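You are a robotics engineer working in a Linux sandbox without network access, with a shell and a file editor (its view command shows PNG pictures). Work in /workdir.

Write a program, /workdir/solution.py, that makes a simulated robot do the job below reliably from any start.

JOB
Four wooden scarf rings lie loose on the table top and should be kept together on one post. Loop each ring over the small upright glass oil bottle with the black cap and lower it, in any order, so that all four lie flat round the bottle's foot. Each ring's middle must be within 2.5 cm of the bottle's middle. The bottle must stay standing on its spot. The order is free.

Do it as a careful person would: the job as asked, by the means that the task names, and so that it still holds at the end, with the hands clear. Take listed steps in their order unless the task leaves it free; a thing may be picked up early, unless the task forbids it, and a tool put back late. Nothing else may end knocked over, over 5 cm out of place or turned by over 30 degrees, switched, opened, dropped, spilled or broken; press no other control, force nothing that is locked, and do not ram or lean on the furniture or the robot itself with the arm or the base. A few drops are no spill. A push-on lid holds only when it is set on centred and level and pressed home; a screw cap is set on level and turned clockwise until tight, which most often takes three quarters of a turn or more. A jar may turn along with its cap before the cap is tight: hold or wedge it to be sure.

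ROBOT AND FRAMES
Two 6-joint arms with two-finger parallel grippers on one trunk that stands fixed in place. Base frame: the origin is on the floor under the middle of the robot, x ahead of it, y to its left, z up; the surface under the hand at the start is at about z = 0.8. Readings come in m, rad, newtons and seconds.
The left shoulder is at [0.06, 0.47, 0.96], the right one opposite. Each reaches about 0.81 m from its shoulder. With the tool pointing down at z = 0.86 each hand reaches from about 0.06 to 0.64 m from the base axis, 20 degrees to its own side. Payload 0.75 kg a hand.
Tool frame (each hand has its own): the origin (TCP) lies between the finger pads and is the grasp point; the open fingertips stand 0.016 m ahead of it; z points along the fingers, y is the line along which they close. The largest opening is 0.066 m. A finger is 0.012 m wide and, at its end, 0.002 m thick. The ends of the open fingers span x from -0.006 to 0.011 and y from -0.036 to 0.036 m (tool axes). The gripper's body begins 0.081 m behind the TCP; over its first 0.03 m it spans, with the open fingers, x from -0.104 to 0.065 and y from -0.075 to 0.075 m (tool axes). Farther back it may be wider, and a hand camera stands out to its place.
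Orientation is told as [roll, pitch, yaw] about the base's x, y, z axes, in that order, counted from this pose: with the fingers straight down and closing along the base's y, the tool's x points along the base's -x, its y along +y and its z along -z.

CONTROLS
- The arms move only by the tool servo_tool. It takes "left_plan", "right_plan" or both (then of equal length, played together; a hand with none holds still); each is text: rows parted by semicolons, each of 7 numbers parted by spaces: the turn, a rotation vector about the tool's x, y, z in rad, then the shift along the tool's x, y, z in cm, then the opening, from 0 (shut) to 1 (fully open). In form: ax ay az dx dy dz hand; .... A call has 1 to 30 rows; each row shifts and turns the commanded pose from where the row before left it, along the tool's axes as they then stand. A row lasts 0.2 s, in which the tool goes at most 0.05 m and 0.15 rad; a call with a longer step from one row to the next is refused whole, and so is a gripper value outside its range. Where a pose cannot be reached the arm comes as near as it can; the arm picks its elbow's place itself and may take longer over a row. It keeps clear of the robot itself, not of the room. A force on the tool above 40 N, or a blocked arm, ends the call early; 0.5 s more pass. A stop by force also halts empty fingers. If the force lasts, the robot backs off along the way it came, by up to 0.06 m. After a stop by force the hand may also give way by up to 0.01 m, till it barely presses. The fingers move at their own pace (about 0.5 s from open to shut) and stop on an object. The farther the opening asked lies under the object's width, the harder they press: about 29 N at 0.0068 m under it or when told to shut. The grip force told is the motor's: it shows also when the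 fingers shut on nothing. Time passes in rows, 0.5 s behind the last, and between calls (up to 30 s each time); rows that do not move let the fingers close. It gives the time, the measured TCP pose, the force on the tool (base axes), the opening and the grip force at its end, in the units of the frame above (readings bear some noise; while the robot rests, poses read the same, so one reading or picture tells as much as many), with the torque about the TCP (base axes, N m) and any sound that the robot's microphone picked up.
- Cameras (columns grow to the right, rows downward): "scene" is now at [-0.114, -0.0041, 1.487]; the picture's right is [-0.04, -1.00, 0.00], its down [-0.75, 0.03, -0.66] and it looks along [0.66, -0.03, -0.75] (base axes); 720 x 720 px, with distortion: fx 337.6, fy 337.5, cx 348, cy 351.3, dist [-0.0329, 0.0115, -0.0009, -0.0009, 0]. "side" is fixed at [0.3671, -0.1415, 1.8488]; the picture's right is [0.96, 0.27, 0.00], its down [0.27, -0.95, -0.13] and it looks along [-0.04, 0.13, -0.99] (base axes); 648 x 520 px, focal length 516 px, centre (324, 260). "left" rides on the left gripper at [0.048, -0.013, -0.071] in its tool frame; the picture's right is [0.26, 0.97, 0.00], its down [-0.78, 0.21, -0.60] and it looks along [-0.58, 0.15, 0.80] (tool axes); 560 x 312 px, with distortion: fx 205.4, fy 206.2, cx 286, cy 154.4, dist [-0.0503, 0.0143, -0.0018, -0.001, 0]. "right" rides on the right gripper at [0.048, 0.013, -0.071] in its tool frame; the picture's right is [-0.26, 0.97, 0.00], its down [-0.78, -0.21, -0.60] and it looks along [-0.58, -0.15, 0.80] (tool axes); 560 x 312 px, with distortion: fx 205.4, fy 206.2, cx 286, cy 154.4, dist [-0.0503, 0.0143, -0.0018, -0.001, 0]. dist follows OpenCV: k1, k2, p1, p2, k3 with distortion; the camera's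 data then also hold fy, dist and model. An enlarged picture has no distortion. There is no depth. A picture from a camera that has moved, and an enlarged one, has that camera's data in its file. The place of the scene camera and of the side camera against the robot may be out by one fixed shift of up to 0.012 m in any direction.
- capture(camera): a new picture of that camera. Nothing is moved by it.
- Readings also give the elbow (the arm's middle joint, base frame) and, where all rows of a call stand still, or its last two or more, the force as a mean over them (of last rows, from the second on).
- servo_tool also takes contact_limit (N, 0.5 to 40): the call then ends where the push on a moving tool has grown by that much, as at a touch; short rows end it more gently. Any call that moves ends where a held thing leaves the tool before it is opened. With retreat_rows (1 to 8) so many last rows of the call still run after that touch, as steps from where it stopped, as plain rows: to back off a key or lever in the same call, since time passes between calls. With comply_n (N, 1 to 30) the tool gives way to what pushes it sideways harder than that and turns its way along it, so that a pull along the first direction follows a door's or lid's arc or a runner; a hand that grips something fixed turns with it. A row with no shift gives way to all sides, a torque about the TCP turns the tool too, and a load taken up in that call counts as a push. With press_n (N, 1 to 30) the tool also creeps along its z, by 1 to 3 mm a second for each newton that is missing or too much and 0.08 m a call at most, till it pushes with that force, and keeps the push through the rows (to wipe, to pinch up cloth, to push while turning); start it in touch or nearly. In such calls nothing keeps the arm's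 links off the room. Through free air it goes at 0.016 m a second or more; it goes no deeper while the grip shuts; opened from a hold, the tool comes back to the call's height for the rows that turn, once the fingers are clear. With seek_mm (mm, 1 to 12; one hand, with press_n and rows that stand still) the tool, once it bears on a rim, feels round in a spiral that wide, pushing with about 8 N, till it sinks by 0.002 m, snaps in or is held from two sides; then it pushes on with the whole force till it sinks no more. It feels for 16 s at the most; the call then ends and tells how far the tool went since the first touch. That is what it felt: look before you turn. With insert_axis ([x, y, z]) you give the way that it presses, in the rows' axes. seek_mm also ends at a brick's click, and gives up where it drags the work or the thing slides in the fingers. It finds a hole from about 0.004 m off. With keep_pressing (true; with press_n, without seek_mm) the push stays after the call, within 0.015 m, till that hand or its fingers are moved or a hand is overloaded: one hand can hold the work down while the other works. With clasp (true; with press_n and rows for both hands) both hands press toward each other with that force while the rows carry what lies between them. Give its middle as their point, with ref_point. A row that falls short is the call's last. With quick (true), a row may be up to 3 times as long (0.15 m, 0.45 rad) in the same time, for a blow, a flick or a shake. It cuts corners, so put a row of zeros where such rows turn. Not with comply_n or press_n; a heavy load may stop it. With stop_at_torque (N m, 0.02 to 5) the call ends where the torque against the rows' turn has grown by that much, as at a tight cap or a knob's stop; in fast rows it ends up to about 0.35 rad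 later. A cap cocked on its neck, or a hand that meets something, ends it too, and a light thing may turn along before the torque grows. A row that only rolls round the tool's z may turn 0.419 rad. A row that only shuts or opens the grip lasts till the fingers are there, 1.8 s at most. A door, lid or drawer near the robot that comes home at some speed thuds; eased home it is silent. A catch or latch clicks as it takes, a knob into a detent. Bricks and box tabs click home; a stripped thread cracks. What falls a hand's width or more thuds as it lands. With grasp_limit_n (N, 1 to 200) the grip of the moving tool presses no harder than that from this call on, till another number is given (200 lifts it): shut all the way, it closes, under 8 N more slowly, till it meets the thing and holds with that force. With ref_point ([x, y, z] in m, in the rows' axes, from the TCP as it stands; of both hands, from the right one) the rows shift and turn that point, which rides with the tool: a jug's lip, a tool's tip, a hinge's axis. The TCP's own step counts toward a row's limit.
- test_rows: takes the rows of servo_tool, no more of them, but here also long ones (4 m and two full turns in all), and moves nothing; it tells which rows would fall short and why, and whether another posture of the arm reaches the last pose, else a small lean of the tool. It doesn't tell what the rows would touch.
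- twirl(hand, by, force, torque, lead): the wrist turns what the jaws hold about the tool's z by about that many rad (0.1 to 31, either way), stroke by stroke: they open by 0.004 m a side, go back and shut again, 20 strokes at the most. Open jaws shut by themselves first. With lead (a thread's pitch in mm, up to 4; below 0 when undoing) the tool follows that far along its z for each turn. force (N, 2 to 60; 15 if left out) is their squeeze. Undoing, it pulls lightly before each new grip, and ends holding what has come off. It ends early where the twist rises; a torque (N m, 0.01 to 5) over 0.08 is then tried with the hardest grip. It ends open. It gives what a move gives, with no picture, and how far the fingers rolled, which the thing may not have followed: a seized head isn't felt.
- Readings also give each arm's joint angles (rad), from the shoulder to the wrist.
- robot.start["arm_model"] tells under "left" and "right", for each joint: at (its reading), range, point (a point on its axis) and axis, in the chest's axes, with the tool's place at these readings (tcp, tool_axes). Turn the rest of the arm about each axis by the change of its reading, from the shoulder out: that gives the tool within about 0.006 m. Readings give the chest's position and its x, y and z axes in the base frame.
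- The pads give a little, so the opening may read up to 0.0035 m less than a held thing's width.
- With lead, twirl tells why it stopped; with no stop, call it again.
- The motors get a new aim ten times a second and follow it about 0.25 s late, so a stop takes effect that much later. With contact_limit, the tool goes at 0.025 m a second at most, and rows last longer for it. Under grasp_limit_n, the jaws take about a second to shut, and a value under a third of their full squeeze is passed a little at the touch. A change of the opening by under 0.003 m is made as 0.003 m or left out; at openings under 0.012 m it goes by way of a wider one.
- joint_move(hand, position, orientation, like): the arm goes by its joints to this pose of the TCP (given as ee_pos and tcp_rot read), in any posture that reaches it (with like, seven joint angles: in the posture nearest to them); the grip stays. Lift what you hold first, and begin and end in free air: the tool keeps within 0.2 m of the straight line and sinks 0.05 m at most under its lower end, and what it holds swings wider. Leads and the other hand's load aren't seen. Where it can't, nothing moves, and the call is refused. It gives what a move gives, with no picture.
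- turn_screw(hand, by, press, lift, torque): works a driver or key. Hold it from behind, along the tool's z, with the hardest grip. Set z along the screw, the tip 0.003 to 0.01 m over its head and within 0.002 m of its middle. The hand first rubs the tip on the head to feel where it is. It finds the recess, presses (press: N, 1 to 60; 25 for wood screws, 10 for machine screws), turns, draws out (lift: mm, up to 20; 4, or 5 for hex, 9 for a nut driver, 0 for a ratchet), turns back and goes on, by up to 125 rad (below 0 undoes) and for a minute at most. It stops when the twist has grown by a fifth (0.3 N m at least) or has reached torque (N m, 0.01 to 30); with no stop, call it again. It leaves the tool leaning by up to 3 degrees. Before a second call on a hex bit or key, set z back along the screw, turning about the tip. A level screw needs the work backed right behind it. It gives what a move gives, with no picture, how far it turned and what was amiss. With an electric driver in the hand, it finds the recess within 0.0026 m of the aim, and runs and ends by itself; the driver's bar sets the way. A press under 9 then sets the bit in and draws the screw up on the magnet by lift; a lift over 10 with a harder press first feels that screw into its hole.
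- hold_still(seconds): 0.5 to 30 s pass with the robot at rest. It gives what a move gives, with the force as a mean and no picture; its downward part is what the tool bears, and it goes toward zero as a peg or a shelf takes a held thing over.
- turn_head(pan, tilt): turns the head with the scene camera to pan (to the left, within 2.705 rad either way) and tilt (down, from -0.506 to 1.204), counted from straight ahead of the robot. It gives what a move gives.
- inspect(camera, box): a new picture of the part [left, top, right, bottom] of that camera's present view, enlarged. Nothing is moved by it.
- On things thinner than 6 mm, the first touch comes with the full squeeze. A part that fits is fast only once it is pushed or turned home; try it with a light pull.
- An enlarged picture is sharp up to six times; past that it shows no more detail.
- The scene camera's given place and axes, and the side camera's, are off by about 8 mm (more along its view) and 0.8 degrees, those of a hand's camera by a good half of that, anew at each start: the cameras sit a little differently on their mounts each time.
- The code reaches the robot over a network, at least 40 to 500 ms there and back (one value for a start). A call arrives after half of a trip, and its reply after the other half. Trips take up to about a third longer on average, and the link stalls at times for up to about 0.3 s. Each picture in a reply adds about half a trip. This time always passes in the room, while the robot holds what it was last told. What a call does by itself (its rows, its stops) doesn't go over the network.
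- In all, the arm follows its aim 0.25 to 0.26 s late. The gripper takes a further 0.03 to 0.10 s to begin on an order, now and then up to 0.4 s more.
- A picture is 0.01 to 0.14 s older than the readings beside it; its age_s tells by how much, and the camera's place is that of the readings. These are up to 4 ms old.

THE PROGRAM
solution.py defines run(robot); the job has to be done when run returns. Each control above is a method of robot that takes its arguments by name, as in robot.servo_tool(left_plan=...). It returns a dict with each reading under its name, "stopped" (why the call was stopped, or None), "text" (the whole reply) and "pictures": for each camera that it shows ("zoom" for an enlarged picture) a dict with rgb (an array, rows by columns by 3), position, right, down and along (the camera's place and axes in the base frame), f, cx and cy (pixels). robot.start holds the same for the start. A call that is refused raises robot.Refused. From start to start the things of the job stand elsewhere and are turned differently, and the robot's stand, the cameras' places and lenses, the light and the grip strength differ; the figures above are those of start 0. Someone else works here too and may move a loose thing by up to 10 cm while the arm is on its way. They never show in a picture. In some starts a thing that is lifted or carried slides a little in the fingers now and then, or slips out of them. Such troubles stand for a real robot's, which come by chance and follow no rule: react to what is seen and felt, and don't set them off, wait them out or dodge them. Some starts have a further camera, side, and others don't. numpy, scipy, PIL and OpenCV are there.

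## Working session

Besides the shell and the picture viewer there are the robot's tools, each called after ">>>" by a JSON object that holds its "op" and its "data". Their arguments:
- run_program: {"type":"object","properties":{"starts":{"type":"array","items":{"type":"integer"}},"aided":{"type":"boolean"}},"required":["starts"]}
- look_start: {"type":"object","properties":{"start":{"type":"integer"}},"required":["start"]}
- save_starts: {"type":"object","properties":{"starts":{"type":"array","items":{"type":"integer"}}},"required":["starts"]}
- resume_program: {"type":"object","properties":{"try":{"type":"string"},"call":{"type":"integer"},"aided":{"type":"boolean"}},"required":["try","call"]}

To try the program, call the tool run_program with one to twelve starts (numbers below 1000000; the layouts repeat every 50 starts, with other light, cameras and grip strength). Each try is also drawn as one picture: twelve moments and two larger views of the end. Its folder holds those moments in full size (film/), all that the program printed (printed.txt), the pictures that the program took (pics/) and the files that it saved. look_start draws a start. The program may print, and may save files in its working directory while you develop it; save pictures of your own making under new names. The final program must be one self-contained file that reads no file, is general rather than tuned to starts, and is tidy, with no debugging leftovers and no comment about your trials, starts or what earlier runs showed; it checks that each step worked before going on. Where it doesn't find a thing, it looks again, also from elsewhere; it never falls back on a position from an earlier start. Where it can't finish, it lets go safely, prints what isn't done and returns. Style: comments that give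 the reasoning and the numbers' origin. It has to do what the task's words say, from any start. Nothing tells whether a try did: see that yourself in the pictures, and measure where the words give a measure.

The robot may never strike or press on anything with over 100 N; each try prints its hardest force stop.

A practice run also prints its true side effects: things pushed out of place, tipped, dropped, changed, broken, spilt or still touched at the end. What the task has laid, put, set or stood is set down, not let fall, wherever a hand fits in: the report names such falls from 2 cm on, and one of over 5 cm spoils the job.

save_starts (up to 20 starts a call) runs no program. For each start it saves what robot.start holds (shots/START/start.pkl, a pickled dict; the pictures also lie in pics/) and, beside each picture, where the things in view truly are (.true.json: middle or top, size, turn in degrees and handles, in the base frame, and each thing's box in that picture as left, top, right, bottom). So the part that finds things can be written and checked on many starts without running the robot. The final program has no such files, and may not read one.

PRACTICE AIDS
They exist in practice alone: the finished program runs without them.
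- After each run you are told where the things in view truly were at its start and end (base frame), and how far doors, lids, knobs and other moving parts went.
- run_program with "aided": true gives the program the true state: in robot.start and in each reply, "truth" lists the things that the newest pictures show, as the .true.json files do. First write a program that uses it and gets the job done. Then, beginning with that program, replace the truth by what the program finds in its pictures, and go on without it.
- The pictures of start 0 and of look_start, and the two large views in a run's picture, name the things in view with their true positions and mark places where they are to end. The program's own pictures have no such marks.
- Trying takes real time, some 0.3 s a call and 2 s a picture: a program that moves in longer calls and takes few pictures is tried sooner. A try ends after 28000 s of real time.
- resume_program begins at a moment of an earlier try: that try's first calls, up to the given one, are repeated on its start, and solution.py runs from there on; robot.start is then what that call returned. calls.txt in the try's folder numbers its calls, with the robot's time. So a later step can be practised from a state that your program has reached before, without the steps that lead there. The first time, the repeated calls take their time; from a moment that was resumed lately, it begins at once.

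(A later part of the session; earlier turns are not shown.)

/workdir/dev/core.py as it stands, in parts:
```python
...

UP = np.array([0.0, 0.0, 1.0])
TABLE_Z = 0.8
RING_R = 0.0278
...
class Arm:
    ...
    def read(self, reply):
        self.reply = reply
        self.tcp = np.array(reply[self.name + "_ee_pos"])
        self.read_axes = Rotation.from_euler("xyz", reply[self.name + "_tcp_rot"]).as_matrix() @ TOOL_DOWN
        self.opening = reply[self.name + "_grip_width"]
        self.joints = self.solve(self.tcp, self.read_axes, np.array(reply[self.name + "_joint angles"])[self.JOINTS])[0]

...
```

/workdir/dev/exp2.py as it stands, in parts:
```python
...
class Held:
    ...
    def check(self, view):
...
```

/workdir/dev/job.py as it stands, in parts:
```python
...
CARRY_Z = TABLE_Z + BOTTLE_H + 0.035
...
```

```bash
cd /workdir; ls runs | tail -15; cat runs/015_*/full.txt | grep '^  held' | awk '{print $(NF-1), $NF}' | sort -n | head -12; cat runs/015_*/full.txt | grep -c '^  held'; python3 - <<'E'
import json,glob,collections
c=collections.Counter()
for f in glob.glob('shots/*/pics/000_scene.true.json'):
    d=json.load(open(f))
    things=d if isinstance(d,list) else d.get('things') or d.get('truth')
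    for t in things: c[(t['name'].rstrip('0123456789 _'),tuple(t.get('size',[])))]+=1
for k,v in c.most_common(): print(k,v)
E
grep -n -B8 -A6 -i 'force' runs/015_start32/full.txt | cut -c1-220 | head -40; cat dev/scan.py dev/stops.py dev/views.py
```

```text
013_start20
014_start11
014_start20
015_start21
015_start22
015_start23
015_start24
015_start25
015_start26
015_start27
015_start28
015_start29
015_start30
015_start31
015_start32
0.52 0.48
0.55 0.48
0.56 0.46
0.57 0.48
0.58 0.5
0.62 0.5
0.62 0.52
0.63 0.48
0.64 0.52
0.64 0.56
0.64 0.56
0.65 0.5
292
('wooden scarf ring', (0.066, 0.066, 0.01)) 160
('sorting table', (1.73, 0.67)) 40
('lid', (0.024, 0.024, 0.018)) 40
('oil dropper bottle', (0.032, 0.032, 0.08)) 40
('right table drawer', ()) 21
('left table drawer', ()) 4
('middle table drawer', ()) 3
('square scarf', ()) 1
import sys,glob,re,numpy as np
for d in sorted(sum([glob.glob(f'runs/{p}*') for p in sys.argv[1:]],[])):
    lines=open(d+'/full.txt').read().split('\n'); n=0; out=[]; prev=None; cur=[]
    for l in lines:
        if '== ring' in l:
            n=0; tgt=np.array([float(x) for x in re.findall(r'-?\d+\.\d*',l)][:2]); first=True
            if False:
                for c in cur:
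                    if min(np.linalg.norm(c-p) for p in prev)>0.012: out.append(f'new ring at {c}')
            prev=cur; cur=[]
        if l.startswith('  scene ring ['): cur.append(np.array([float(x) for x in re.findall(r'-?\d+\.\d*',l)][:2]))
        if l.startswith('  ring'):
            p=np.array([float(x) for x in re.findall(r'-?\d+\.\d*',l)][:2])
            if np.linalg.norm(p-tgt)>(0.022 if first else 0.012): out.append(f'jump {(1000*(p-tgt)).round()}')
            tgt=p; first=False
        if l.startswith('  held'):
            v=[float(x) for x in re.findall(r'-?\d+\.\d*',l)]; n+=1
            if n>1 and (np.linalg.norm(v[4:7])>1.8 or np.linalg.norm(v[7:10])>4): out.append(f'held#{n} {v[4:7]} {v[7:10]} m{v[10]}')
        if l.startswith('Setback'): out.append(l[9:])
    if out: print(d[5:], '; '.join(out[:6]))
import pickle,sys,glob
for d in sorted(sum([glob.glob(f'runs/{p}*') for p in sys.argv[1:]],[])):
    L=pickle.load(open(d+'/log.pkl','rb'))['log']
    for l in L:
        if l['kind']=='call' and l['r'].get('stopped'):
            r=l['r']; h='left' if 'left_plan' in l['kw'] else 'right'
            print(d[5:],r['clock'],r['stopped'][:110],r[h+'_ee_pos'],len(l['kw'].get(h+'_plan','').split(';')))
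import pickle,sys,cv2,numpy as np
L=pickle.load(open(sys.argv[1]+'/log.pkl','rb'))['log']
P=[l for l in L if l['kind']=='view']
sel=eval(sys.argv[2]) if len(sys.argv)>2 else range(len(P))
ims=[]
for i in sel:
    if i>=len(P): break
    l=P[i]; im=l['pic']['rgb'][...,::-1].copy()
    if im.shape[:2]!=(312,560):
        o=np.zeros((312,560,3),np.uint8); s=min(312/im.shape[0],560/im.shape[1]); r=cv2.resize(im,None,fx=s,fy=s,interpolation=cv2.INTER_AREA); o[:r.shape[0],:r.shape[1]]=r; im=o
    cv2.putText(im,f"{i} {l['h']} {l['clock']}",(5,20),0,0.6,(0,255,255),2); ims.append(im)
while len(ims)%3: ims.append(ims[0]*0)
cv2.imwrite('dev/m1.png',np.vstack([np.hstack(ims[k:k+3]) for k in range(0,len(ims),3)]))
print(len(P))
```

```bash
cd /workdir; python3 dev/stops.py 015; grep -h -A2 'touch0' runs/015_start32/full.txt | cut -c1-200; grep -H '^  held' runs/015_*/full.txt | awk '$(NF-1)<0.63' | cut -c1-160; python3 dev/scan.py 015; cat runs/015_start21/full.txt | cut -c1-190 | sed -n 1,75p
```

```text
015_start32 49.1 stopped in row 1 (left hand): the force on the tool passed its limit at 40 N (the readings are from after the  [0.228, 0.2596, 0.8186] 3
  touch0 [ 1.1 -0.2 -0.4] [2.6, 0.6, 7.7] 46.2
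  touch1 [1.3 0.2 0.9] [-0.1, 2.3, 14.6] 48.0 
  touch2 [1.5 1.9 1.4] [-2.1, 1.0, -3.8] 0.0123
--
  touch0 [-1.2 -0.1 -1.4] [-6.4, -7.9, 5.4] 97.0
  touch1 [-1.4  0.7  1. ] [-8.7, -10.8, 12.6] 98.9 
  touch2 [-1.8  2.   1.7] [-4.0, -7.7, 5.3] 0.0057
--
  touch0 [ 0.4  2.9 -0.9] [-4.6, -3.0, 6.1] 147.6
  touch1 [0.2 3.1 1.2] [-8.6, -7.0, 11.5] 149.4 
  touch2 [-0.3  3.2  2.2] [-9.6, -7.6, 8.0] 0.0064
--
  touch0 [-1.2 -0.2  0.2] [-10.7, 7.7, 3.7] 197.7
  touch1 [-1.2 -1.1  0.8] [-12.2, 9.6, 9.6] 199.5 
  touch2 [-1.1 -2.3  1.7] [-8.3, 6.7, 6.1] 0.0066
runs/015_start21/full.txt:  held 0.0059 [ 0.1 25.4  2.9] [0.2 0.4 0.4] [-0.9  1.6 -1.6] 0.55 0.48
runs/015_start21/full.txt:  held 0.0059 [-0.4 25.9  3.7] [ 0.4 -0.1 -0.2] [-1.1 -0.8 -2.5] 0.56 0.46
runs/015_start21/full.txt:  held 0.0063 [  0.7 -25.5   4.9] [ 0.1  0.  -0.1] [ 0.6 -1.   0.2] 0.62 0.5
runs/015_start25/full.txt:  held 0.0062 [-0.7 25.5  4.1] [ 0.1 -0.1  0.2] [-0.5  2.1  0.9] 0.52 0.48
runs/015_start25/full.txt:  held 0.0062 [ 0.6 25.1  6.2] [ 0.5 -0.1  0.2] [1.4 2.  0.6] 0.62 0.52
runs/015_start28/full.txt:  held 0.0058 [ 0.6 25.6  3.5] [ 0.5  0.2 -1.1] [0.7 2.6 0.4] 0.58 0.5
runs/015_start29/full.txt:  held 0.0056 [  1.  -25.4   6.4] [ 1.2  1.7 -2.3] [-4.3 -1.9 -0.8] 0.57 0.48
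015_start22 held#4 [0.1, 0.5, 0.9] [4.1, 1.3, -0.3] m0.99
015_start24 held#6 [0.7, 0.7, 0.6] [-1.2, -5.1, 1.1] m0.66
015_start25 held#2 [-0.3, -0.7, 1.8] [-2.5, 4.5, -0.7] m0.84
015_start29 held#6 [1.2, 1.7, -2.3] [-4.3, -1.9, -0.8] m0.57
015_start32 held#2 [-0.2, 0.6, 1.6] [2.7, 3.0, -0.2] m1.0
      4.9 left to [0.3801 0.47   1.0298] err [-1.   0.6 -2. ] [-0.6  0.2 -0.2] q [-0.03 -0.31  1.97  0.02  1.22  1.53] F [0.6, -1.0, -2.7] w 0.0182 
      9.4 right to [ 0.3799 -0.47    1.0298] err [ 0.3  0.8 -3.3] [0.9 0.5 0.2] q [-0.03 -0.3   1.97  0.03  1.22  1.53] F [1.6, 0.8, 7.9] w 0.0178 
  scene bottle [ 0.484  -0.0409  0.8003] 0.82 0.92
  scene ring [0.3532 0.2319 0.8034] 0.86 1.0
  scene ring zoomed [ 0.3435 -0.0216  0.8034] 0.69 [np.float64(0.91)]
  scene ring [ 0.3434 -0.0215  0.8038] 0.91 1.0
  scene ring zoomed [0.4882 0.0996 0.8034] 0.49 [np.float64(0.93)]
  scene ring [0.4881 0.1002 0.8037] 0.93 1.0
  scene ring zoomed [ 0.4918 -0.2438  0.8034] 0.25 [np.float64(0.91)]
  scene ring [ 0.4921 -0.243   0.8038] 0.91 1.0
     15.1 left to [0.3991 0.0535 0.98  ] err [ 3.7  1.3 -4.8] [0.9 0.  0.6] q [ 0.88  0.34  1.39 -0.01  1.    1.58] F [-11.5, 14.0, -4.7] w 0.0182 
  found [ 0.4767 -0.0276  0.798 ] 0.93 1.0 [ 2.5 -1.5 -0. ]
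     16.6 left to [0.4304 0.0298 0.925 ] err [-3.3  2.3 -2.1] [ 0.2  0.8 -0.4] q [ 0.88  0.51  1.3  -0.04  0.94  1.57] F [-12.2, 14.9, -1.0] w 0.0182 
  examine [ 0.4721 -0.0342  0.8003] 0.93 0.96 [0.1 0.1 0.6]
  top [ 1.8 -3.1 11.2] 1.2 0.06 0.67
     20.5 left to [0.3801 0.47   1.0298] err [-2.3  1.2 -1.4] [-1.1 -0.4  0. ] q [-0.01 -0.34  2.   -0.02  1.18  1.55] F [1.4, -0.1, -9.2] w 0.0182 
     23.9 right to [ 0.3793 -0.1209  0.98  ] err [ 0.4 -5.3 -4.9] [-1.3  0.4 -0.3] q [ 0.82  0.12  1.71 -0.03  0.92  1.62] F [-9.9, -11.8, -4.0] w 0.0178 
  found [ 0.4724 -0.0368  0.7938] 0.69 0.93 [-0.2  1.6  0.1]
     25.4 right to [ 0.4312 -0.0979  0.925 ] err [-0.8  3.3 -1.8] [-0.  -0.  -0.1] q [0.78 0.36 1.55 0.03 0.84 1.54] F [-12.9, -11.6, -1.0] w 0.0178 
  examine [ 0.479  -0.036   0.7982] 0.78 1.0 [-0.  -0.5  0.1]
  top [0.  0.  3.5] 0.0 0.0 0.69
     28.9 right to [ 0.3799 -0.47    1.0298] err [ 3.7  2.9 -5.7] [1.4 0.4 0.1] q [-0.02 -0.27  1.94  0.03  1.25  1.54] F [1.1, 1.9, -10.8] w 0.0178 
 == ring [0.345 0.238 0.803] left True
     32.3 left to [0.3258 0.2567 0.918 ] err [ 2.1 -3.4  1.3] [ 0.7 -0.1  0.2] q [ 0.68 -0.11  2.16 -0.04  0.85  1.48] F [-8.6, 7.5, 0.1] w 0.0182 
  ring [0.3467 0.2395 0.8039] 0.98 1.0 [  1.3  33.3 110.7]
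     34.0 left to [0.3188 0.2576 0.8628] err [ 4.5 -4.8  1.8] [-0.7 -0.5 -0.1] q [ 0.72 -0.03  2.28 -0.14  0.62  1.8 ] F [-0.6, 1.2, 5.0] w 0.0182 
  ring [0.347  0.2381 0.8037] 0.99 0.9 [-0.7 14.7 59.1]
     35.5 left to [0.3192 0.2565 0.8278] err [-0.1  0.4 -0.1] [ 0.1 -0.3  0.3] q [ 0.72  0.06  2.34 -0.17  0.49  1.83] F [1.0, -2.8, 5.7] w 0.0182 
  ring [0.3465 0.2366 0.8028] 0.99 0.69 [ 1.7 -0.6 25.9]
     36.9 left to [0.3223 0.2528 0.8115] err [-1.   1.1  0.5] [0.1 0.3 0.1] q [ 0.72  0.11  2.34 -0.18  0.44  1.84] F [-7.5, 8.3, 4.6] w 0.0182 
  ring [0.3463 0.2365 0.8029] 0.99 0.62 [ 0.2 -1.2  9.8]
     38.6 left to [0.3241 0.2515 0.8029] err [1.1 0.7 1.5] [ 0.1 -0.1 -0.5] q [ 0.72  0.14  2.33 -0.2   0.41  1.84] F [-8.3, 7.2, 4.0] w 0.0182 
  touch0 [-1.2 -0.9 -1.3] [-8.3, 7.2, 4.0] 38.6
  touch1 [-1.1 -1.6  0.5] [-10.5, 8.2, 12.7] 40.1 
  touch2 [-0.6 -2.9  1.5] [-8.5, 4.6, 6.9] 0.0066
     43.6 left to [0.327  0.2502 0.9213] err [-0.5 -0.3 -2. ] [0.7 0.3 0.4] q [ 0.73 -0.11  2.16 -0.12  0.85  1.76] F [0.9, -0.7, -10.3] w 0.0066 
  held 0.0066 [  0.5 -23.    5.7] [ 0.  -2.4  0. ] [-0.2  0.2  0.9] 0.99 0.5
     47.1 left to [ 0.4561 -0.0142  0.9205] err [ 0.9  0.4 -2.7] [ 0.3 -0.2  0.1] q [ 0.89  0.72  0.95 -0.06  1.07  1.58] F [-13.8, 17.1, -3.9] w 0.0066 
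  held 0.0066 [  0.5 -25.4   5.7] [-0.  -0.   0.1] [0.9 0.  0.2] 0.99 0.5
  bottle [ 0.4743 -0.0327  0.799 ] 0.73 0.69 ring off [  0.1  -2.1 123.8]
     49.0 left to [ 0.4573 -0.0115  0.8923] err [-1.2  1.  -1.1] [ 0.4  0.2 -0.3] q [ 0.89  0.73  1.02 -0.05  0.99  1.55] F [4.3, -6.2, 6.5] w 0.0066 
  held 0.0066 [  0.5 -25.4   5.8] [ 0. -0. -0.] [ 0.2 -0.2  0.2] 0.99 0.5
  bottle [ 0.4735 -0.0326  0.7997] 0.88 0.72 ring off [-0.6  0.8 96.3]
     50.6 left to [ 0.4566 -0.0115  0.863 ] err [-0.2  0.4  1.6] [-0.   0.1 -0.3] q [ 0.89  0.75  1.08 -0.04  0.91  1.55] F [2.8, -4.2, 6.1] w 0.0066 
  held 0.0066 [  0.5 -25.4   5.8] [ 0.1 -0.  -0.2] [ 0.1  0.4 -0.2] 0.99 0.5
  bottle [ 0.4732 -0.0327  0.7998] 0.88 0.38 ring off [-0.1  0.5 70.1]
     52.3 left to [ 0.4564 -0.0116  0.8367] err [ 0.3  0.3 -0.1] [0.  0.2 0.3] q [ 0.89  0.79  1.11 -0.05  0.84  1.57] F [0.9, -0.8, 6.0] w 0.0066 
  held 0.0066 [  0.6 -25.5   5.5] [ 0.   0.1 -0.4] [ 0.2 -0.5  0. ] 0.91 0.5
  bottle [ 0.4729 -0.0329  0.7999] 0.71 0.31 ring off [ 0.5  0.7 42.2]
     54.0 left to [ 0.4562 -0.0119  0.8106] err [1.2 0.4 0.9] [-0.2 -0.4  0. ] q [ 0.89  0.82  1.14 -0.06  0.77  1.57] F [4.0, -3.5, 6.2] w 0.0066 
  held 0.0066 [  0.6 -25.4   5.2] [ 0.2 -0.1 -0.1] [ 0.1  0.9 -0.1] 0.79 0.5
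  bottle [ 0.4725 -0.0331  0.8005] 0.8 0.27 ring off [ 1.4  0.5 16.8]
     55.4 left to [ 0.456  -0.0119  0.8017] err [-0.5  0.3 -0.9] [0.2 0.2 0. ] q [ 0.89  0.84  1.14 -0.06  0.76  1.58] F [-1.6, 2.4, 5.1] w 0.0066 
  release at [-1.4  1.5  5.9] [-16.9  21.5   0.3]
     58.9 left to [ 0.4477 -0.0034  0.829 ] err [ 1.  -2.6  2.4] [-0.5 -0.3 -0.1] q [ 0.89  0.75  1.2  -0.06  0.78  1.58] F [15.1, -18.1, -5.4] w 0.0126 
     60.9 left to [ 0.4486 -0.006   0.918 ] err [-0.6  1.3 -0.9] [0.3 0.1 0.2] q [ 0.89  0.66  1.07 -0.05  1.    1.57] F [-1.6, 2.5, -8.5] w 0.0126 
     62.6 left to [0.4311 0.0324 0.925 ] err [-2.5  0.4 -1.5] [ 0.   0.1 -0.3] q [ 0.87  0.5   1.32 -0.04  0.92  1.54] F [15.1, -18.2, 1.0] w 0.0126 
  examine [ 0.4726 -0.0332  0.8005] 0.98 0.92 [ 0.  -0.2  0.1]
  top [-1.4  1.3  3.9] 1.1 0.99 0.71
     66.3 left to [0.3801 0.47   1.0298] err [ 1.7  0.  -0.4] [-1.1  0.2 -0.1] q [-0.01 -0.32  1.98 -0.01  1.19  1.53] F [0.3, -0.3, -9.2] w 0.0126 
  scene bottle [ 0.4757 -0.0352  0.8003] 0.82 0.74
  scene ring zoomed [ 0.3353 -0.016   0.8034] 0.64 [np.float64(0.91)]
  scene ring [ 0.335  -0.0157  0.8038] 0.91 1.0
  scene ring zoomed [0.4793 0.1053 0.8034] 0.33 [np.float64(0.93)]
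  scene ring [0.4797 0.1061 0.8037] 0.93 1.0
  scene ring zoomed [ 0.4833 -0.2382  0.8035] 0.29 [np.float64(0.91)]
  scene ring [ 0.4836 -0.2371  0.8038] 0.91 1.0
 == ring [ 0.484 -0.237  0.804] right True
     71.5 right to [ 0.4577 -0.2441  0.918 ] err [-0.4 -4.1  0.6] [-0.6 -0.2  0. ] q [ 0.53  0.24  1.71 -0.08  0.98  1.87] F [-14.3, -8.8, -2.5] w 0.0178 
  ring [ 0.4851 -0.2325  0.8031] 0.98 1.0 [  6.3 -25.5 112.6]
     73.3 right to [ 0.4534 -0.2428  0.8623] err [-0.9 -0.7  0.2] [-0.  -0.2 -0.3] q [ 0.54  0.31  1.81 -0.06  0.8   1.84] F [0.2, -0.8, 3.8] w 0.0178 
  ring [ 0.4855 -0.235   0.8034] 0.98 0.83 [-1.9 -8.4 59. ]
     74.8 right to [ 0.4537 -0.2452  0.8275] err [ 1.3  1.  -0.6] [-0.2  0.4  0.2] q [ 0.53  0.38  1.83 -0.06  0.71  1.83] F [2.0, 2.6, 5.8] w 0.0178 
  ring [ 0.4855 -0.2358  0.8037] 0.98 0.67 [-1.3 -1.4 23.8]
     76.0 right to [ 0.4577 -0.2446  0.8123] err [ 0.9  0.7 -0.7] [ 0.5 -0.2  0.3] q [ 0.52  0.41  1.84 -0.06  0.66  1.83] F [3.2, 1.9, 7.2] w 0.0178 
```

```bash
cd /workdir; python3 - <<'E'
import glob,re,collections,numpy as np
S=collections.defaultdict(list)
for d in sorted(glob.glob('runs/01[2-5]*')):
    z=None
    for l in open(d+'/full.txt'):
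        m=re.match(r'\s+[\d.]+ (left|right) to \[\s*(\S+)\s+(\S+)\s+([\d.]+)',l)
        if m: z=float(m.group(4))
        if l.startswith('  held'):
            v=l.split(); S[round((z-0.8)*100/3)*3].append((float(v[-2]),float(v[-1])))
for k in sorted(S):
    a=np.array(S[k]); print(k,len(a),np.percentile(a[:,0],[0,2,10,50]).round(2),a[:,1].min())
E
python3 - <<'E'
import glob,re,numpy as np
n=[]
for d in sorted(glob.glob('/workdir/runs/015*')):
    t=open(d+'/full.txt').read()
    print(d[-7:],len(re.findall('== ring',t)),re.findall(r'([\d.]+) (?:left|right) to',t)[-1],[l for l in t.split('\n') if l and l[0]!=' '])
E
cat dev/zs.py; sed -n 1,40p runs/015_start21/printed.txt; ls runs/015_start21
```

```text
0 30 [0.5  0.53 0.68 0.8 ] 0.4
3 201 [0.44 0.56 0.66 0.8 ] 0.4
6 127 [0.72 0.73 0.84 0.94] 0.4
9 124 [0.81 0.88 0.93 0.99] 0.4
12 244 [0.76 0.84 0.93 0.99] 0.4
start21 4 179.8 ['None', 'TILTS []']
start22 4 189.3 ['None', 'TILTS []']
start23 4 219.2 ['None', 'TILTS []']
start24 4 237.9 ['None', 'TILTS []']
start25 4 181.5 ['None', 'TILTS []']
start26 4 185.6 ['None', 'TILTS []']
start27 4 274.9 ['None', 'TILTS []']
start28 4 248.0 ['None', 'TILTS []']
start29 6 243.6 ['None', 'TILTS []']
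start30 4 187.4 ['None', 'TILTS []']
start31 4 181.6 ['None', 'TILTS []']
start32 4 229.9 ['None', 'TILTS []']
import pickle,sys,cv2,numpy as np
ims=[]
for d in sys.argv[1:]:
    L=pickle.load(open('runs/'+d+'/log.pkl','rb'))['log']
    row=[]
    for a,b in zip(L,L[1:]):
        if a['kind']=='call' and a['name']=='capture' and a['kw']['camera']=='scene' and b.get('name')=='inspect':
            im=b['r']['pictures']['zoom']['rgb'][...,::-1]; sh=im.shape
            h,w=im.shape[:2]; row.append(cv2.resize(im[int(h*.12):int(h*.92),int(w*.15):int(w*.85)],(315,360),interpolation=cv2.INTER_AREA))
    row=row[-4:]
    while len(row)<4: row.append(row[0]*0)
    ims.append(np.hstack(row))
print(sh)
cv2.imwrite('dev/m1.png',np.vstack(ims))
None
TILTS []
calls.txt
film
film.png
full.txt
log.pkl
pics
printed.txt
solution.py
```

```bash
cd /workdir; cat > dev/part1.py <<'E'
"""Loop four wooden scarf rings over a small glass bottle and lay them flat round its foot.

A ring's hole is only 7 mm a side wider than the bottle, the bottle tips at a light touch, and the
hands truly lie some millimetres and degrees from where they are read. So the head camera only says
roughly where things are. All fine work is steered by the hand's own camera, which shows the fingers,
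the ring and the bottle in one picture, so that the errors of the arm's readings drop out.

Each round looks at the table afresh, pinches one loose ring by its wall, carries it over the cap,
lowers it in steps (each one only once ring and bottle are seen in line), lets go on the stack and
looks at the result. A step that fails its check ends the round, and the next one starts from what
is seen then.

Units are metres and radians. "Axes" are 3 x 3 matrices whose columns are a thing's x, y and z.
"""
import cv2
import numpy as np
from scipy.spatial.transform import Rotation

# From the description of the job and the robot.
RINGS = 4
TOLERANCE = 0.025                       # a ring's middle from the bottle's
TABLE_Z = 0.8
FULL_OPENING = 0.066
TOOL_DOWN = np.diag([-1.0, 1.0, -1.0])  # the tool's axes at roll = pitch = yaw = 0

# Sizes measured on enlarged pictures. A ring is a round tube bent into a twelve-cornered loop.
RING_R, TUBE_R = 0.0278, 0.0035           # from the ring's middle to a corner of the tube's centre line
RING_FLAT = RING_R * np.cos(np.pi / 12)   # and to the middle of a straight piece
BOTTLE_R, BOTTLE_H = 0.0164, 0.083        # the height is rounded up, as it serves for clearance
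LABEL_Z = (0.0042, 0.0375)
CAP_R, CAP_Z, CAP_ROUNDING = 0.0116, (0.0631, 0.0805), 0.0023
TIP = np.array([0.0045, 0.0, 0.0155])     # the point between the fingers' ends, in the tool frame

UP = np.array([0.0, 0.0, 1.0])
STILL = np.zeros(6)                       # a row that neither turns nor shifts


class Setback(Exception):
    """A step did not pass its check."""


# ------------------------------------------------------------------ geometry

def unit(v):
    return v / np.maximum(np.linalg.norm(v, axis=-1, keepdims=True), 1e-12)


def turn(vector):
    return Rotation.from_rotvec(vector).as_matrix()


def turn_vector(matrix):
    return Rotation.from_matrix(matrix).as_rotvec()


def level(v):
    return np.asarray(v) * [1.0, 1.0, 0.0]


def at_height(point, z):
    return level(point) + z * UP


def gap(a, b):
    """The distance as seen from above."""
    return np.linalg.norm(level(a - b))


def heading(angle):
    return np.array([np.cos(angle), np.sin(angle), 0.0])


def circle(count):
    return np.array([heading(2 * np.pi * k / count) for k in range(count)])


def tilt(axes):
    return np.arccos(min(abs(axes[2, 2]), 1.0))


# A ring in its own frame: its corners, four points on each straight piece with that piece's
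# direction, and the directions from its middle to the straight pieces.
RING_CORNERS = RING_R * circle(12)
RING_SIDES = np.roll(RING_CORNERS, -1, axis=0) - RING_CORNERS
RING_POINTS = np.concatenate([RING_CORNERS + part * RING_SIDES for part in (0.14, 0.38, 0.62, 0.86)])
RING_TANGENTS = np.tile(unit(RING_SIDES), (4, 1))
RING_FLATS = unit(RING_CORNERS + 0.5 * RING_SIDES)


# ------------------------------------------------------------------ pictures

class View:
    """A picture with its camera. What is hidden or outside of it reads as NaN."""

    def __init__(self, picture, eye=None, axes=None):
        self.rgb = picture["rgb"].astype(np.float32)
        self.eye = np.array(picture["position"], float) if eye is None else eye
        self.axes = np.c_[picture["right"], picture["down"], picture["along"]] if axes is None else axes
        self.focal = np.array([picture["f"], picture.get("fy", picture["f"])])
        # The camera's data count from a pixel's corner, OpenCV counts from its middle.
        self.centre = np.array([picture["cx"], picture["cy"]]) - 0.5
        self.dist = np.array(picture.get("dist", np.zeros(5)))
        self.hidden = np.zeros(self.rgb.shape[:2], np.uint8)

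    def project(self, points):
        local = (np.asarray(points) - self.eye) @ self.axes
        depth = np.maximum(local[..., 2], 1e-3)
        x, y = local[..., 0] / depth, local[..., 1] / depth
        k1, k2, p1, p2, k3 = self.dist
        r2 = np.minimum(x * x + y * y, 4.0)  # the lens model means nothing far outside the picture
        gain = 1 + r2 * (k1 + r2 * (k2 + r2 * k3))
        bent = [x * gain + 2 * p1 * x * y + p2 * (r2 + 2 * x * x),
                y * gain + 2 * p2 * x * y + p1 * (r2 + 2 * y * y)]
        return np.stack(bent, -1) * self.focal + self.centre

    def sample(self, image, points):
        pixels = self.project(points).astype(np.float32)
        return cv2.remap(image, pixels[..., 0], pixels[..., 1], cv2.INTER_LINEAR,
                         borderMode=cv2.BORDER_CONSTANT, borderValue=(np.nan,) * 4)

    def hide(self, points):
        """Blank out what a convex body with these corners covers."""
        outline = cv2.convexHull(np.clip(self.project(points), -5000, 5000).astype(np.int32))
        cv2.fillConvexPoly(self.hidden, outline, 1)

    def hide_ring(self, centre, axes):
        blob = (TUBE_R + 0.001) * circle(8) @ self.axes.T
        for corner, side in zip(centre + RING_CORNERS @ axes.T, RING_SIDES @ axes.T):
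            self.hide(corner + np.r_[blob, blob + side])

    def masked(self, image):
        return np.where(self.hidden > 0, np.nan, image).astype(np.float32)

    def brightness(self):
        return self.masked(cv2.GaussianBlur(self.rgb.mean(2), (0, 0), 0.8))

    def warmth(self, around):
        """How much redder each pixel is than the table top round this point.

        Taking the table's own ratio of red to blue as zero cancels the camera's colour cast, and
        shadows too, which keep that ratio. Only the wood stands out.
        """
        rgb = cv2.GaussianBlur(self.rgb, (0, 0), 0.8)
        spots = around + np.array([radius * circle(60) for radius in (0.04, 0.06, 0.08, 0.11)])
        red, blue = (self.sample(self.masked(rgb[..., c]), spots).ravel() for c in (0, 2))
        seen = np.isfinite(red)
        if seen.sum() < 20:
            red, blue = rgb[..., 0].ravel(), rgb[..., 2].ravel()
        else:
            red, blue = red[seen], blue[seen]
        lit = red >= 0.8 * np.median(red)
        ratio = np.median(red[lit] / (blue[lit] + 1))
        return self.masked((rgb[..., 0] - ratio * rgb[..., 2]) / (np.median(red[lit]) + 1))

    def box_around(self, points, margin):
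        """The part to enlarge: inside the picture, and 40 pixels wide and high at least."""
        height, width = self.hidden.shape
        around = margin * np.r_[self.axes.T[:2], -self.axes.T[:2]]
        pixels = self.project(np.reshape(points, (-1, 1, 3)) + around).reshape(-1, 2)
        low = np.clip(pixels.min(0), 0, [width - 40, height - 40])
        high = np.clip(pixels.max(0), low + 40, [width, height])
        return [int(v) for v in (*low, *high)]


# ------------------------------------------------------------------ fitting a known shape to edges
# There is no depth, but the things' sizes are known, so their outlines give their whole pose.

STEP = 0.00025       # edges are searched for in steps of half a pixel of a hand camera at 0.1 m
EDGE_NOISE = 0.0007  # and are taken to be right to a pixel and a half


class Fit:
    """A pose with its doubt (the covariance of shift and turn).

    seen is the share of the outline that is in view; match is the share of that which lies on an
    edge. The true thing gives a match of 0.7 to 1 in a clear view, and bare table under 0.3.
    """

    def __init__(self, origin, axes, doubt, match=0.0, seen=0.0):
        self.origin, self.axes, self.doubt, self.match, self.seen = origin, axes, doubt, match, seen

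    def good(self, match, seen):
        return self.match >= match and self.seen >= seen

    def merit(self):
        return self.match * self.seen


def doubt_of(across, height, lean, yaw):
    return np.diag(np.square([across, across, height, lean, lean, yaw]))


def rises(profile, span):
    """At each step along the profiles, the mean of span steps ahead less that of span steps behind."""
    windows = np.lib.stride_tricks.sliding_window_view(profile, span, axis=1).mean(2)
    return windows[:, span + 1:] - windows[:, :-span - 1]


def profiles(view, image, points, normals, half_steps):
    offsets = np.arange(-half_steps, half_steps + 1) * STEP
    return view.sample(image, points[:, None] + normals[:, None] * offsets[:, None])


def best_offsets(scores):
    """For each profile: where its peak is, how high (0 if it is cut off), and whether it is in view."""
    reach = scores.shape[1] // 2
    known = np.isfinite(scores)
    scores = np.where(known, scores, 0.0)
    best = scores.argmax(1)
    rows = np.arange(len(scores))
    before, after = np.maximum(best - 1, 0), np.minimum(best + 1, 2 * reach)
    peak, left, right = scores[rows, best], scores[rows, before], scores[rows, after]
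    inside = (np.abs(best - reach) < reach) & known[rows, before] & known[rows, after]
    fine = 0.5 * (right - left) / np.maximum(2 * peak - left - right, 1e-9)  # the top of a parabola
    return (best - reach + fine) * STEP, peak * inside, known[:, reach]


def fit_pose(measure, guess, reaches):
    """Draw the guess onto the edges, searching less far each time.

    measure(origin, axes, steps) gives points of the outline, their normals, the offsets to the
    edges found, a weight from 0 to 1 for each, and which are in view. The guess's doubt holds what
    the picture leaves open, and edges far from the rest count for little.
    """
    origin, axes = guess.origin, guess.axes
    stiffness = EDGE_NOISE ** 2 * np.linalg.inv(guess.doubt)
    for reach in reaches:
        points, normals, offsets, weights, in_view = measure(origin, axes, round(reach / STEP))
        design = np.c_[normals, np.cross(points - origin, normals)]
        drift = np.r_[origin - guess.origin, turn_vector(axes @ guess.axes.T)]
        change = np.zeros(6)
        for _ in range(6):
            misses = offsets - design @ change
            trust = weights / (1 + (4 * misses / reach) ** 2)
            firmness = design.T @ (design * trust[:, None]) + stiffness
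            change = np.linalg.solve(firmness, design.T @ (trust * offsets) - stiffness @ drift)
        origin, axes = origin + change[:3], turn(change[3:]) @ axes
    on_edge = (weights > 0.3) * np.exp(-(misses / 0.0008) ** 2)
    match = on_edge.sum() / max(in_view.sum(), 1)
    return Fit(origin, axes, EDGE_NOISE ** 2 * np.linalg.inv(firmness), match, in_view.mean())


def table_grid(centre, half_x, half_y):
    """Level points 1 mm apart; the half widths are in mm."""
    x, y = np.meshgrid(np.arange(-half_x, half_x + 1), np.arange(-half_y, half_y + 1), indexing="ij")
    return centre + 0.001 * np.dstack([x, y, 0 * x])


def peaks(scores, grid, count, apart):
    scores = np.nan_to_num(scores)
    found = []
    for _ in range(count):
        at = np.unravel_index(scores.argmax(), scores.shape)
        if scores[at] <= 0:
            break
        found.append((grid[at], scores[at]))
        scores[np.linalg.norm(grid - grid[at], axis=2) < apart] = 0
    return found


# ------------------------------------------------------------------ seeing rings

def tube_lines(view, centre, axes):
    """Points on a ring's centre line, and the directions across its tube as the camera sees it."""
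    points = centre + RING_POINTS @ axes.T
    return points, unit(np.cross(RING_TANGENTS @ axes.T, points - view.eye))


def wood_weights(strength, in_view):
    """Edges count against this ring's usual one, or against 0.1, which is more than grain gives."""
    usual = max(np.percentile(strength[in_view], 75) if in_view.any() else 0.0, 0.1)
    return np.clip(1.6 * strength / usual - 0.4, 0, 1)


def fit_ring(view, warmth, guess):
    """Fit a ring that stands out alone: warmth rises, and falls again a tube's width farther on."""
    half, span = round(TUBE_R / STEP), 7

    def measure(origin, axes, reach):
        points, across = tube_lines(view, origin, axes)
        rise = rises(profiles(view, warmth, points, across, reach + half + span), span)
        scores = np.sqrt(np.maximum(rise[:, :-2 * half], 0) * np.maximum(-rise[:, 2 * half:], 0))
        offsets, strength, in_view = best_offsets(scores)
        return points, across, offsets, wood_weights(strength, in_view), in_view

    return fit_pose(measure, guess, (0.008, 0.005, 0.003, 0.002, 0.002))


def find_rings(view, centre, half_x, half_y, count, doubt):
    """Fits to the most ring-like spots of the table within so many mm of the centre."""
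    warmth = view.warmth(centre)
    grid = table_grid(centre, half_x + 40, half_y + 40)
    top_view = np.nan_to_num(view.sample(warmth, grid))
    # Seen from above, a ring is a warm circle with bare table inside and outside of it.
    off_line = np.abs(np.hypot(*np.mgrid[-40:41, -40:41]) - 1000 * RING_FLAT)
    on, beside = off_line < 4, (off_line > 6) & (off_line < 11)
    scores = cv2.filter2D(np.clip(top_view, -0.1, 0.5), -1, np.float32(on / on.sum() - beside / beside.sum()))
    rings = []
    for spot, score in peaks(scores[40:-40, 40:-40], grid[40:-40, 40:-40], count, 0.02):
        if score > 0.03:
            # Twelve corners repeat every 30 degrees, so three turns cover them all.
            guesses = [Fit(spot, turn(UP * yaw), doubt) for yaw in np.radians([0, 10, 20])]
            rings.append(max((fit_ring(view, warmth, guess) for guess in guesses), key=Fit.merit))
    return rings


def find_top_ring(view, foot):
    """Fit the uppermost ring round the bottle, by its upper edges: the lower ones merge with the stack."""
    # The bottle above its label hides the far side of the stack.
    rim = circle(16)
    view.hide(foot + np.r_[BOTTLE_R * rim + 0.042 * UP, BOTTLE_R * rim + 0.05 * UP, CAP_R * rim + CAP_Z[1] * UP])
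    warmth, span = view.warmth(foot), 5

    def measure(origin, axes, reach):
        points, across = tube_lines(view, origin, axes)
        across = across * np.where(across[:, 2:] > 0, 1, -1)
        points = points + TUBE_R * across
        offsets, strength, in_view = best_offsets(-rises(profiles(view, warmth, points, across, reach + span), span))
        return points, across, offsets, wood_weights(strength, in_view), in_view

    guesses = [Fit(foot + (2 * below + 1) * TUBE_R * UP, turn(UP * yaw), doubt_of(0.004, 0.004, 0.1, 0.2))
               for below in range(RINGS) for yaw in np.radians([0, 15])]
    return max((fit_pose(measure, guess, (0.005, 0.003, 0.002, 0.0015)) for guess in guesses), key=Fit.merit)


# ------------------------------------------------------------------ seeing the bottle
# The glass shows whatever is behind it, so only the black cap and the pale label are used.

NEAR_REACHES = (0.003, 0.002, 0.0015, 0.0015)
WIDE_REACHES = (0.006, 0.004) + NEAR_REACHES


def bottle_outline(eye, foot, axes):
    """Points on the edges of cap and label, their outward normals, and how brightness changes there.

    That is 1 where it rises outward, -1 where it falls and 0 where it may do either.
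    """
    local_eye = (eye - foot) @ axes
    facing, distance = np.arctan2(local_eye[1], local_eye[0]), np.hypot(*local_eye[:2])
    # The angles from the front at which the line of sight grazes each cylinder.
    cap_rim, label_rim = (np.arccos(min(radius / max(distance, 1e-6), 0.9)) for radius in (CAP_R, BOTTLE_R))
    edges = []

    def sides(radius, rim, heights, sign):
        for out in (heading(facing + rim), heading(facing - rim)):
            edges.extend((radius * out + height * UP, UP, out, sign, 0.0) for height in heights)

    def arc(radius, height, angles, out, sign, rounding=0.0):
        for angle in facing + angles:
            edges.append((radius * heading(angle) + height * UP, heading(angle + np.pi / 2), out, sign, rounding))

    far_side = np.linspace(cap_rim, 2 * np.pi - cap_rim, 18)
    arc(CAP_R - CAP_ROUNDING, CAP_Z[1] - CAP_ROUNDING, far_side, UP, 1, CAP_ROUNDING)
    sides(CAP_R, cap_rim, np.linspace(CAP_Z[0] + 0.002, CAP_Z[1] - 0.004, 6), 1)
    arc(CAP_R, CAP_Z[0], np.linspace(-0.9, 0.9, 10) * cap_rim, -UP, 1)
    arc(BOTTLE_R, LABEL_Z[1], np.linspace(-0.85, 0.85, 14) * label_rim, UP, -1)
    sides(BOTTLE_R, label_rim, np.linspace(LABEL_Z[0] + 0.004, LABEL_Z[1] - 0.004, 6), 0)
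    arc(BOTTLE_R, LABEL_Z[0], np.linspace(-0.9, 0.9, 8) * label_rim, -UP, -1)
    points, tangents, outward, signs, roundings = (np.array(column) for column in zip(*edges))
    normals = unit(np.cross(tangents, points - local_eye))
    normals *= np.sign((normals * (outward + 0.1 * unit(level(points)))).sum(1))[:, None]
    return foot + (points + normals * roundings[:, None]) @ axes.T, normals @ axes.T, signs


def bottle_image(view, around):
    """Brightness with the rings blanked out, lest their edges be taken for the label's."""
    rings = np.nan_to_num(view.warmth(around)) > 0.25
    rings = cv2.dilate(cv2.morphologyEx(rings.astype(np.uint8), cv2.MORPH_OPEN, np.ones((3, 3))), np.ones((5, 5)))
    return np.where(rings > 0, np.nan, view.brightness()).astype(np.float32)


def fit_bottle(view, image, guess, reaches):
    def measure(origin, axes, reach):
        points, normals, signs = bottle_outline(view.eye, origin, axes)
        profile = profiles(view, image, points, normals, reach + 3)
        # Contrast is taken against the local brightness, so that edges count in shadow too.
        rise = rises(profile / (np.nan_to_num(profile, nan=128).mean(1, keepdims=True) + 8), 3)
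        offsets, strength, in_view = best_offsets(np.where(signs[:, None] == 0, np.abs(rise), signs[:, None] * rise))
        return points, normals, offsets, np.clip(strength / 0.2 - 0.2, 0, 1), in_view

    return fit_pose(measure, guess, reaches)


def bottle_spots(view, near, half_x, half_y):
    """The five likeliest places for the bottle's foot within so many mm.

    There the cap is darker than all round it, and the label is lighter than the glass above it.
    """
    blue = view.masked(np.log(cv2.GaussianBlur(view.rgb[..., 2], (0, 0), 0.8) + 8))
    feet = table_grid(near, half_x, half_y)[::2, ::2]
    front = unit(level(view.eye - feet))
    side = np.cross(UP, front)

    def shades(height, spots):
        return np.array([view.sample(blue, feet + height * UP + a * front + b * side) for a, b in spots])

    def mean(values):
        return np.nansum(values, 0) / np.where(np.isfinite(values).any(0), np.isfinite(values).sum(0), np.nan)

    cap = np.fmax.reduce(shades(np.mean(CAP_Z), 0.006 * circle(4)[:, :2]))
    beside_cap = np.fmin.reduce(shades(np.mean(CAP_Z), [(0, -0.019), (0, 0.019), (-0.025, 0)]))
    round_front = [BOTTLE_R * heading(angle)[:2] for angle in (-0.9, -0.3, 0.3, 0.9)]
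    # The label is read just under its upper edge, where a full stack does not cover it.
    label, glass = (mean(shades(LABEL_Z[1] + step, round_front)) for step in (-0.0065, 0.0065))
    scores = np.sqrt(np.maximum(beside_cap - cap, 0) * np.maximum(label - glass, 0))
    return [foot for foot, _ in peaks(scores, feet, 5, 0.008)]


def find_bottle(view, near, half, doubt):
    image = bottle_image(view, near)
    feet = [near] + bottle_spots(view, near, half, half)
    return max((fit_bottle(view, image, Fit(foot, np.eye(3), doubt), WIDE_REACHES) for foot in feet), key=Fit.merit)


# ------------------------------------------------------------------ seeing the fingers
# Their shape is as the hand cameras show it, in the tool frame.

# Cuts across a finger, a little oversize: the way back from its end, its span in x, and its span
# in y counted outward from its pad.
FINGER_CUTS = ((0.000, (-0.0015, 0.0105), (-0.0008, 0.0012)),
               (0.042, (-0.0160, 0.0200), (0.0020, 0.0195)),
               (0.052, (-0.0200, 0.0300), (0.0020, 0.0270)),
               (0.072, (-0.0280, 0.0320), (0.0040, 0.0300)))


def finger_pieces(opening):
    """The corners of convex bodies that cover the fingers."""
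    for side in (-1, 1):
        cuts = [[(x, side * (opening / 2 + y), TIP[2] - back) for x in xs for y in ys] for back, xs, ys in FINGER_CUTS]
        for lower, upper in zip(cuts, cuts[1:]):
            yield np.array(lower + upper)


def finger_outline(opening):
    """Points and directions along the last 3 cm of each finger: its back, its end and its pad."""
    points, tangents = [], []
    for side in (-1, 1):
        near = np.array([0.0097, side * opening / 2, TIP[2]])
        far = np.array([-0.0006, side * (opening / 2 - 0.0002), TIP[2]])
        back = near + 0.03 * np.array([0.204, side * 0.43, -1])
        pad = far + 0.03 * np.array([-0.33, side * 0.084, -1])
        for a, b, parts in ((back, near, np.linspace(0, 0.88, 12)), (near, far, np.linspace(0.25, 0.75, 6)),
                            (far, pad, np.linspace(0.1, 1, 12))):
            points += list(a + parts[:, None] * (b - a))
            tangents += [side * unit(b - a)] * len(parts)
    return np.array(points), np.array(tangents)


def fit_fingers(view, opening):
    """How far the dark fingers appear shifted and turned about the camera from where they belong."""
    brightness = view.brightness() + 8
    outline, tangents = finger_outline(opening)
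    outward = unit(np.cross(outline - view.eye, tangents))
    # The camera can sit farther off than a finger is wide, so all shifts are tried before the fit.
    across, along = np.linspace(-0.014, 0.014, 29), np.linspace(-0.018, 0.018, 13)
    shifts = np.stack(np.meshgrid(across, across, along), -1).reshape(-1, 3) @ view.axes.T
    outside, inside = (view.sample(np.log(brightness), outline + shifts[:, None] + step * outward)
                       for step in (0.001, -0.001))
    shift = shifts[np.clip(np.nan_to_num(outside - inside), -0.4, 0.4).mean(1).argmax()]
    image = brightness / np.median(brightness)

    def measure(origin, axes, reach):
        points = origin + (outline - view.eye) @ axes.T
        normals = unit(np.cross(points - view.eye, tangents @ axes.T))
        offsets, strength, in_view = best_offsets(rises(profiles(view, image, points, normals, reach + 3), 3))
        return points, normals, offsets, np.clip(strength / 0.1, 0, 1), in_view

    guess = Fit(view.eye + shift, np.eye(3), doubt_of(0.02, 0.02, 0.02, 0.02))
    return fit_pose(measure, guess, (0.003, 0.002, 0.001, 0.001))


# ------------------------------------------------------------------ the robot

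def rows_between(first, second):
    """Rows from one pose (place, axes) to another, each under the limits of 0.15 rad and 0.05 m."""
    spin, shift = turn_vector(first[1].T @ second[1]), (second[0] - first[0]) @ first[1]
    count = int(max(np.linalg.norm(spin) / 0.145, np.linalg.norm(shift) / 0.048)) + 1
    return [np.r_[spin, 100 * shift @ turn(spin * k / count)] / count for k in range(count)]


def dead_band(joints):
    """How far the command must lead each joint before it moves, backward and forward.

    These are the differences between commanded and reached angles: friction over stiffness. At the
    shoulder the lead for lifting grows as the arm reaches out.
    """
    backward = [-0.0022, -0.012 - 0.030 * max(0.0, np.sin(joints[1])), -0.007, 0, -0.003, 0]
    return np.array(backward), np.array([0.0022, 0.014, 0.007, 0, 0.003, 0])


class Arm:
    """One arm with its gripper and its camera."""

    JOINTS = [0, 1, 3, 4, 5, 6]  # of the seven angles read, the third is fixed at zero

    def __init__(self, robot, name):
        self.robot, self.name = robot, name
        start = robot.start
        model = start["arm_model"][name]
        chest, chest_axes = np.array(start["chest position"]), np.array(start["chest axes"])
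        self.home_joints = np.array(model["at"])[self.JOINTS]
        self.limits = np.array(model["range"])[self.JOINTS]
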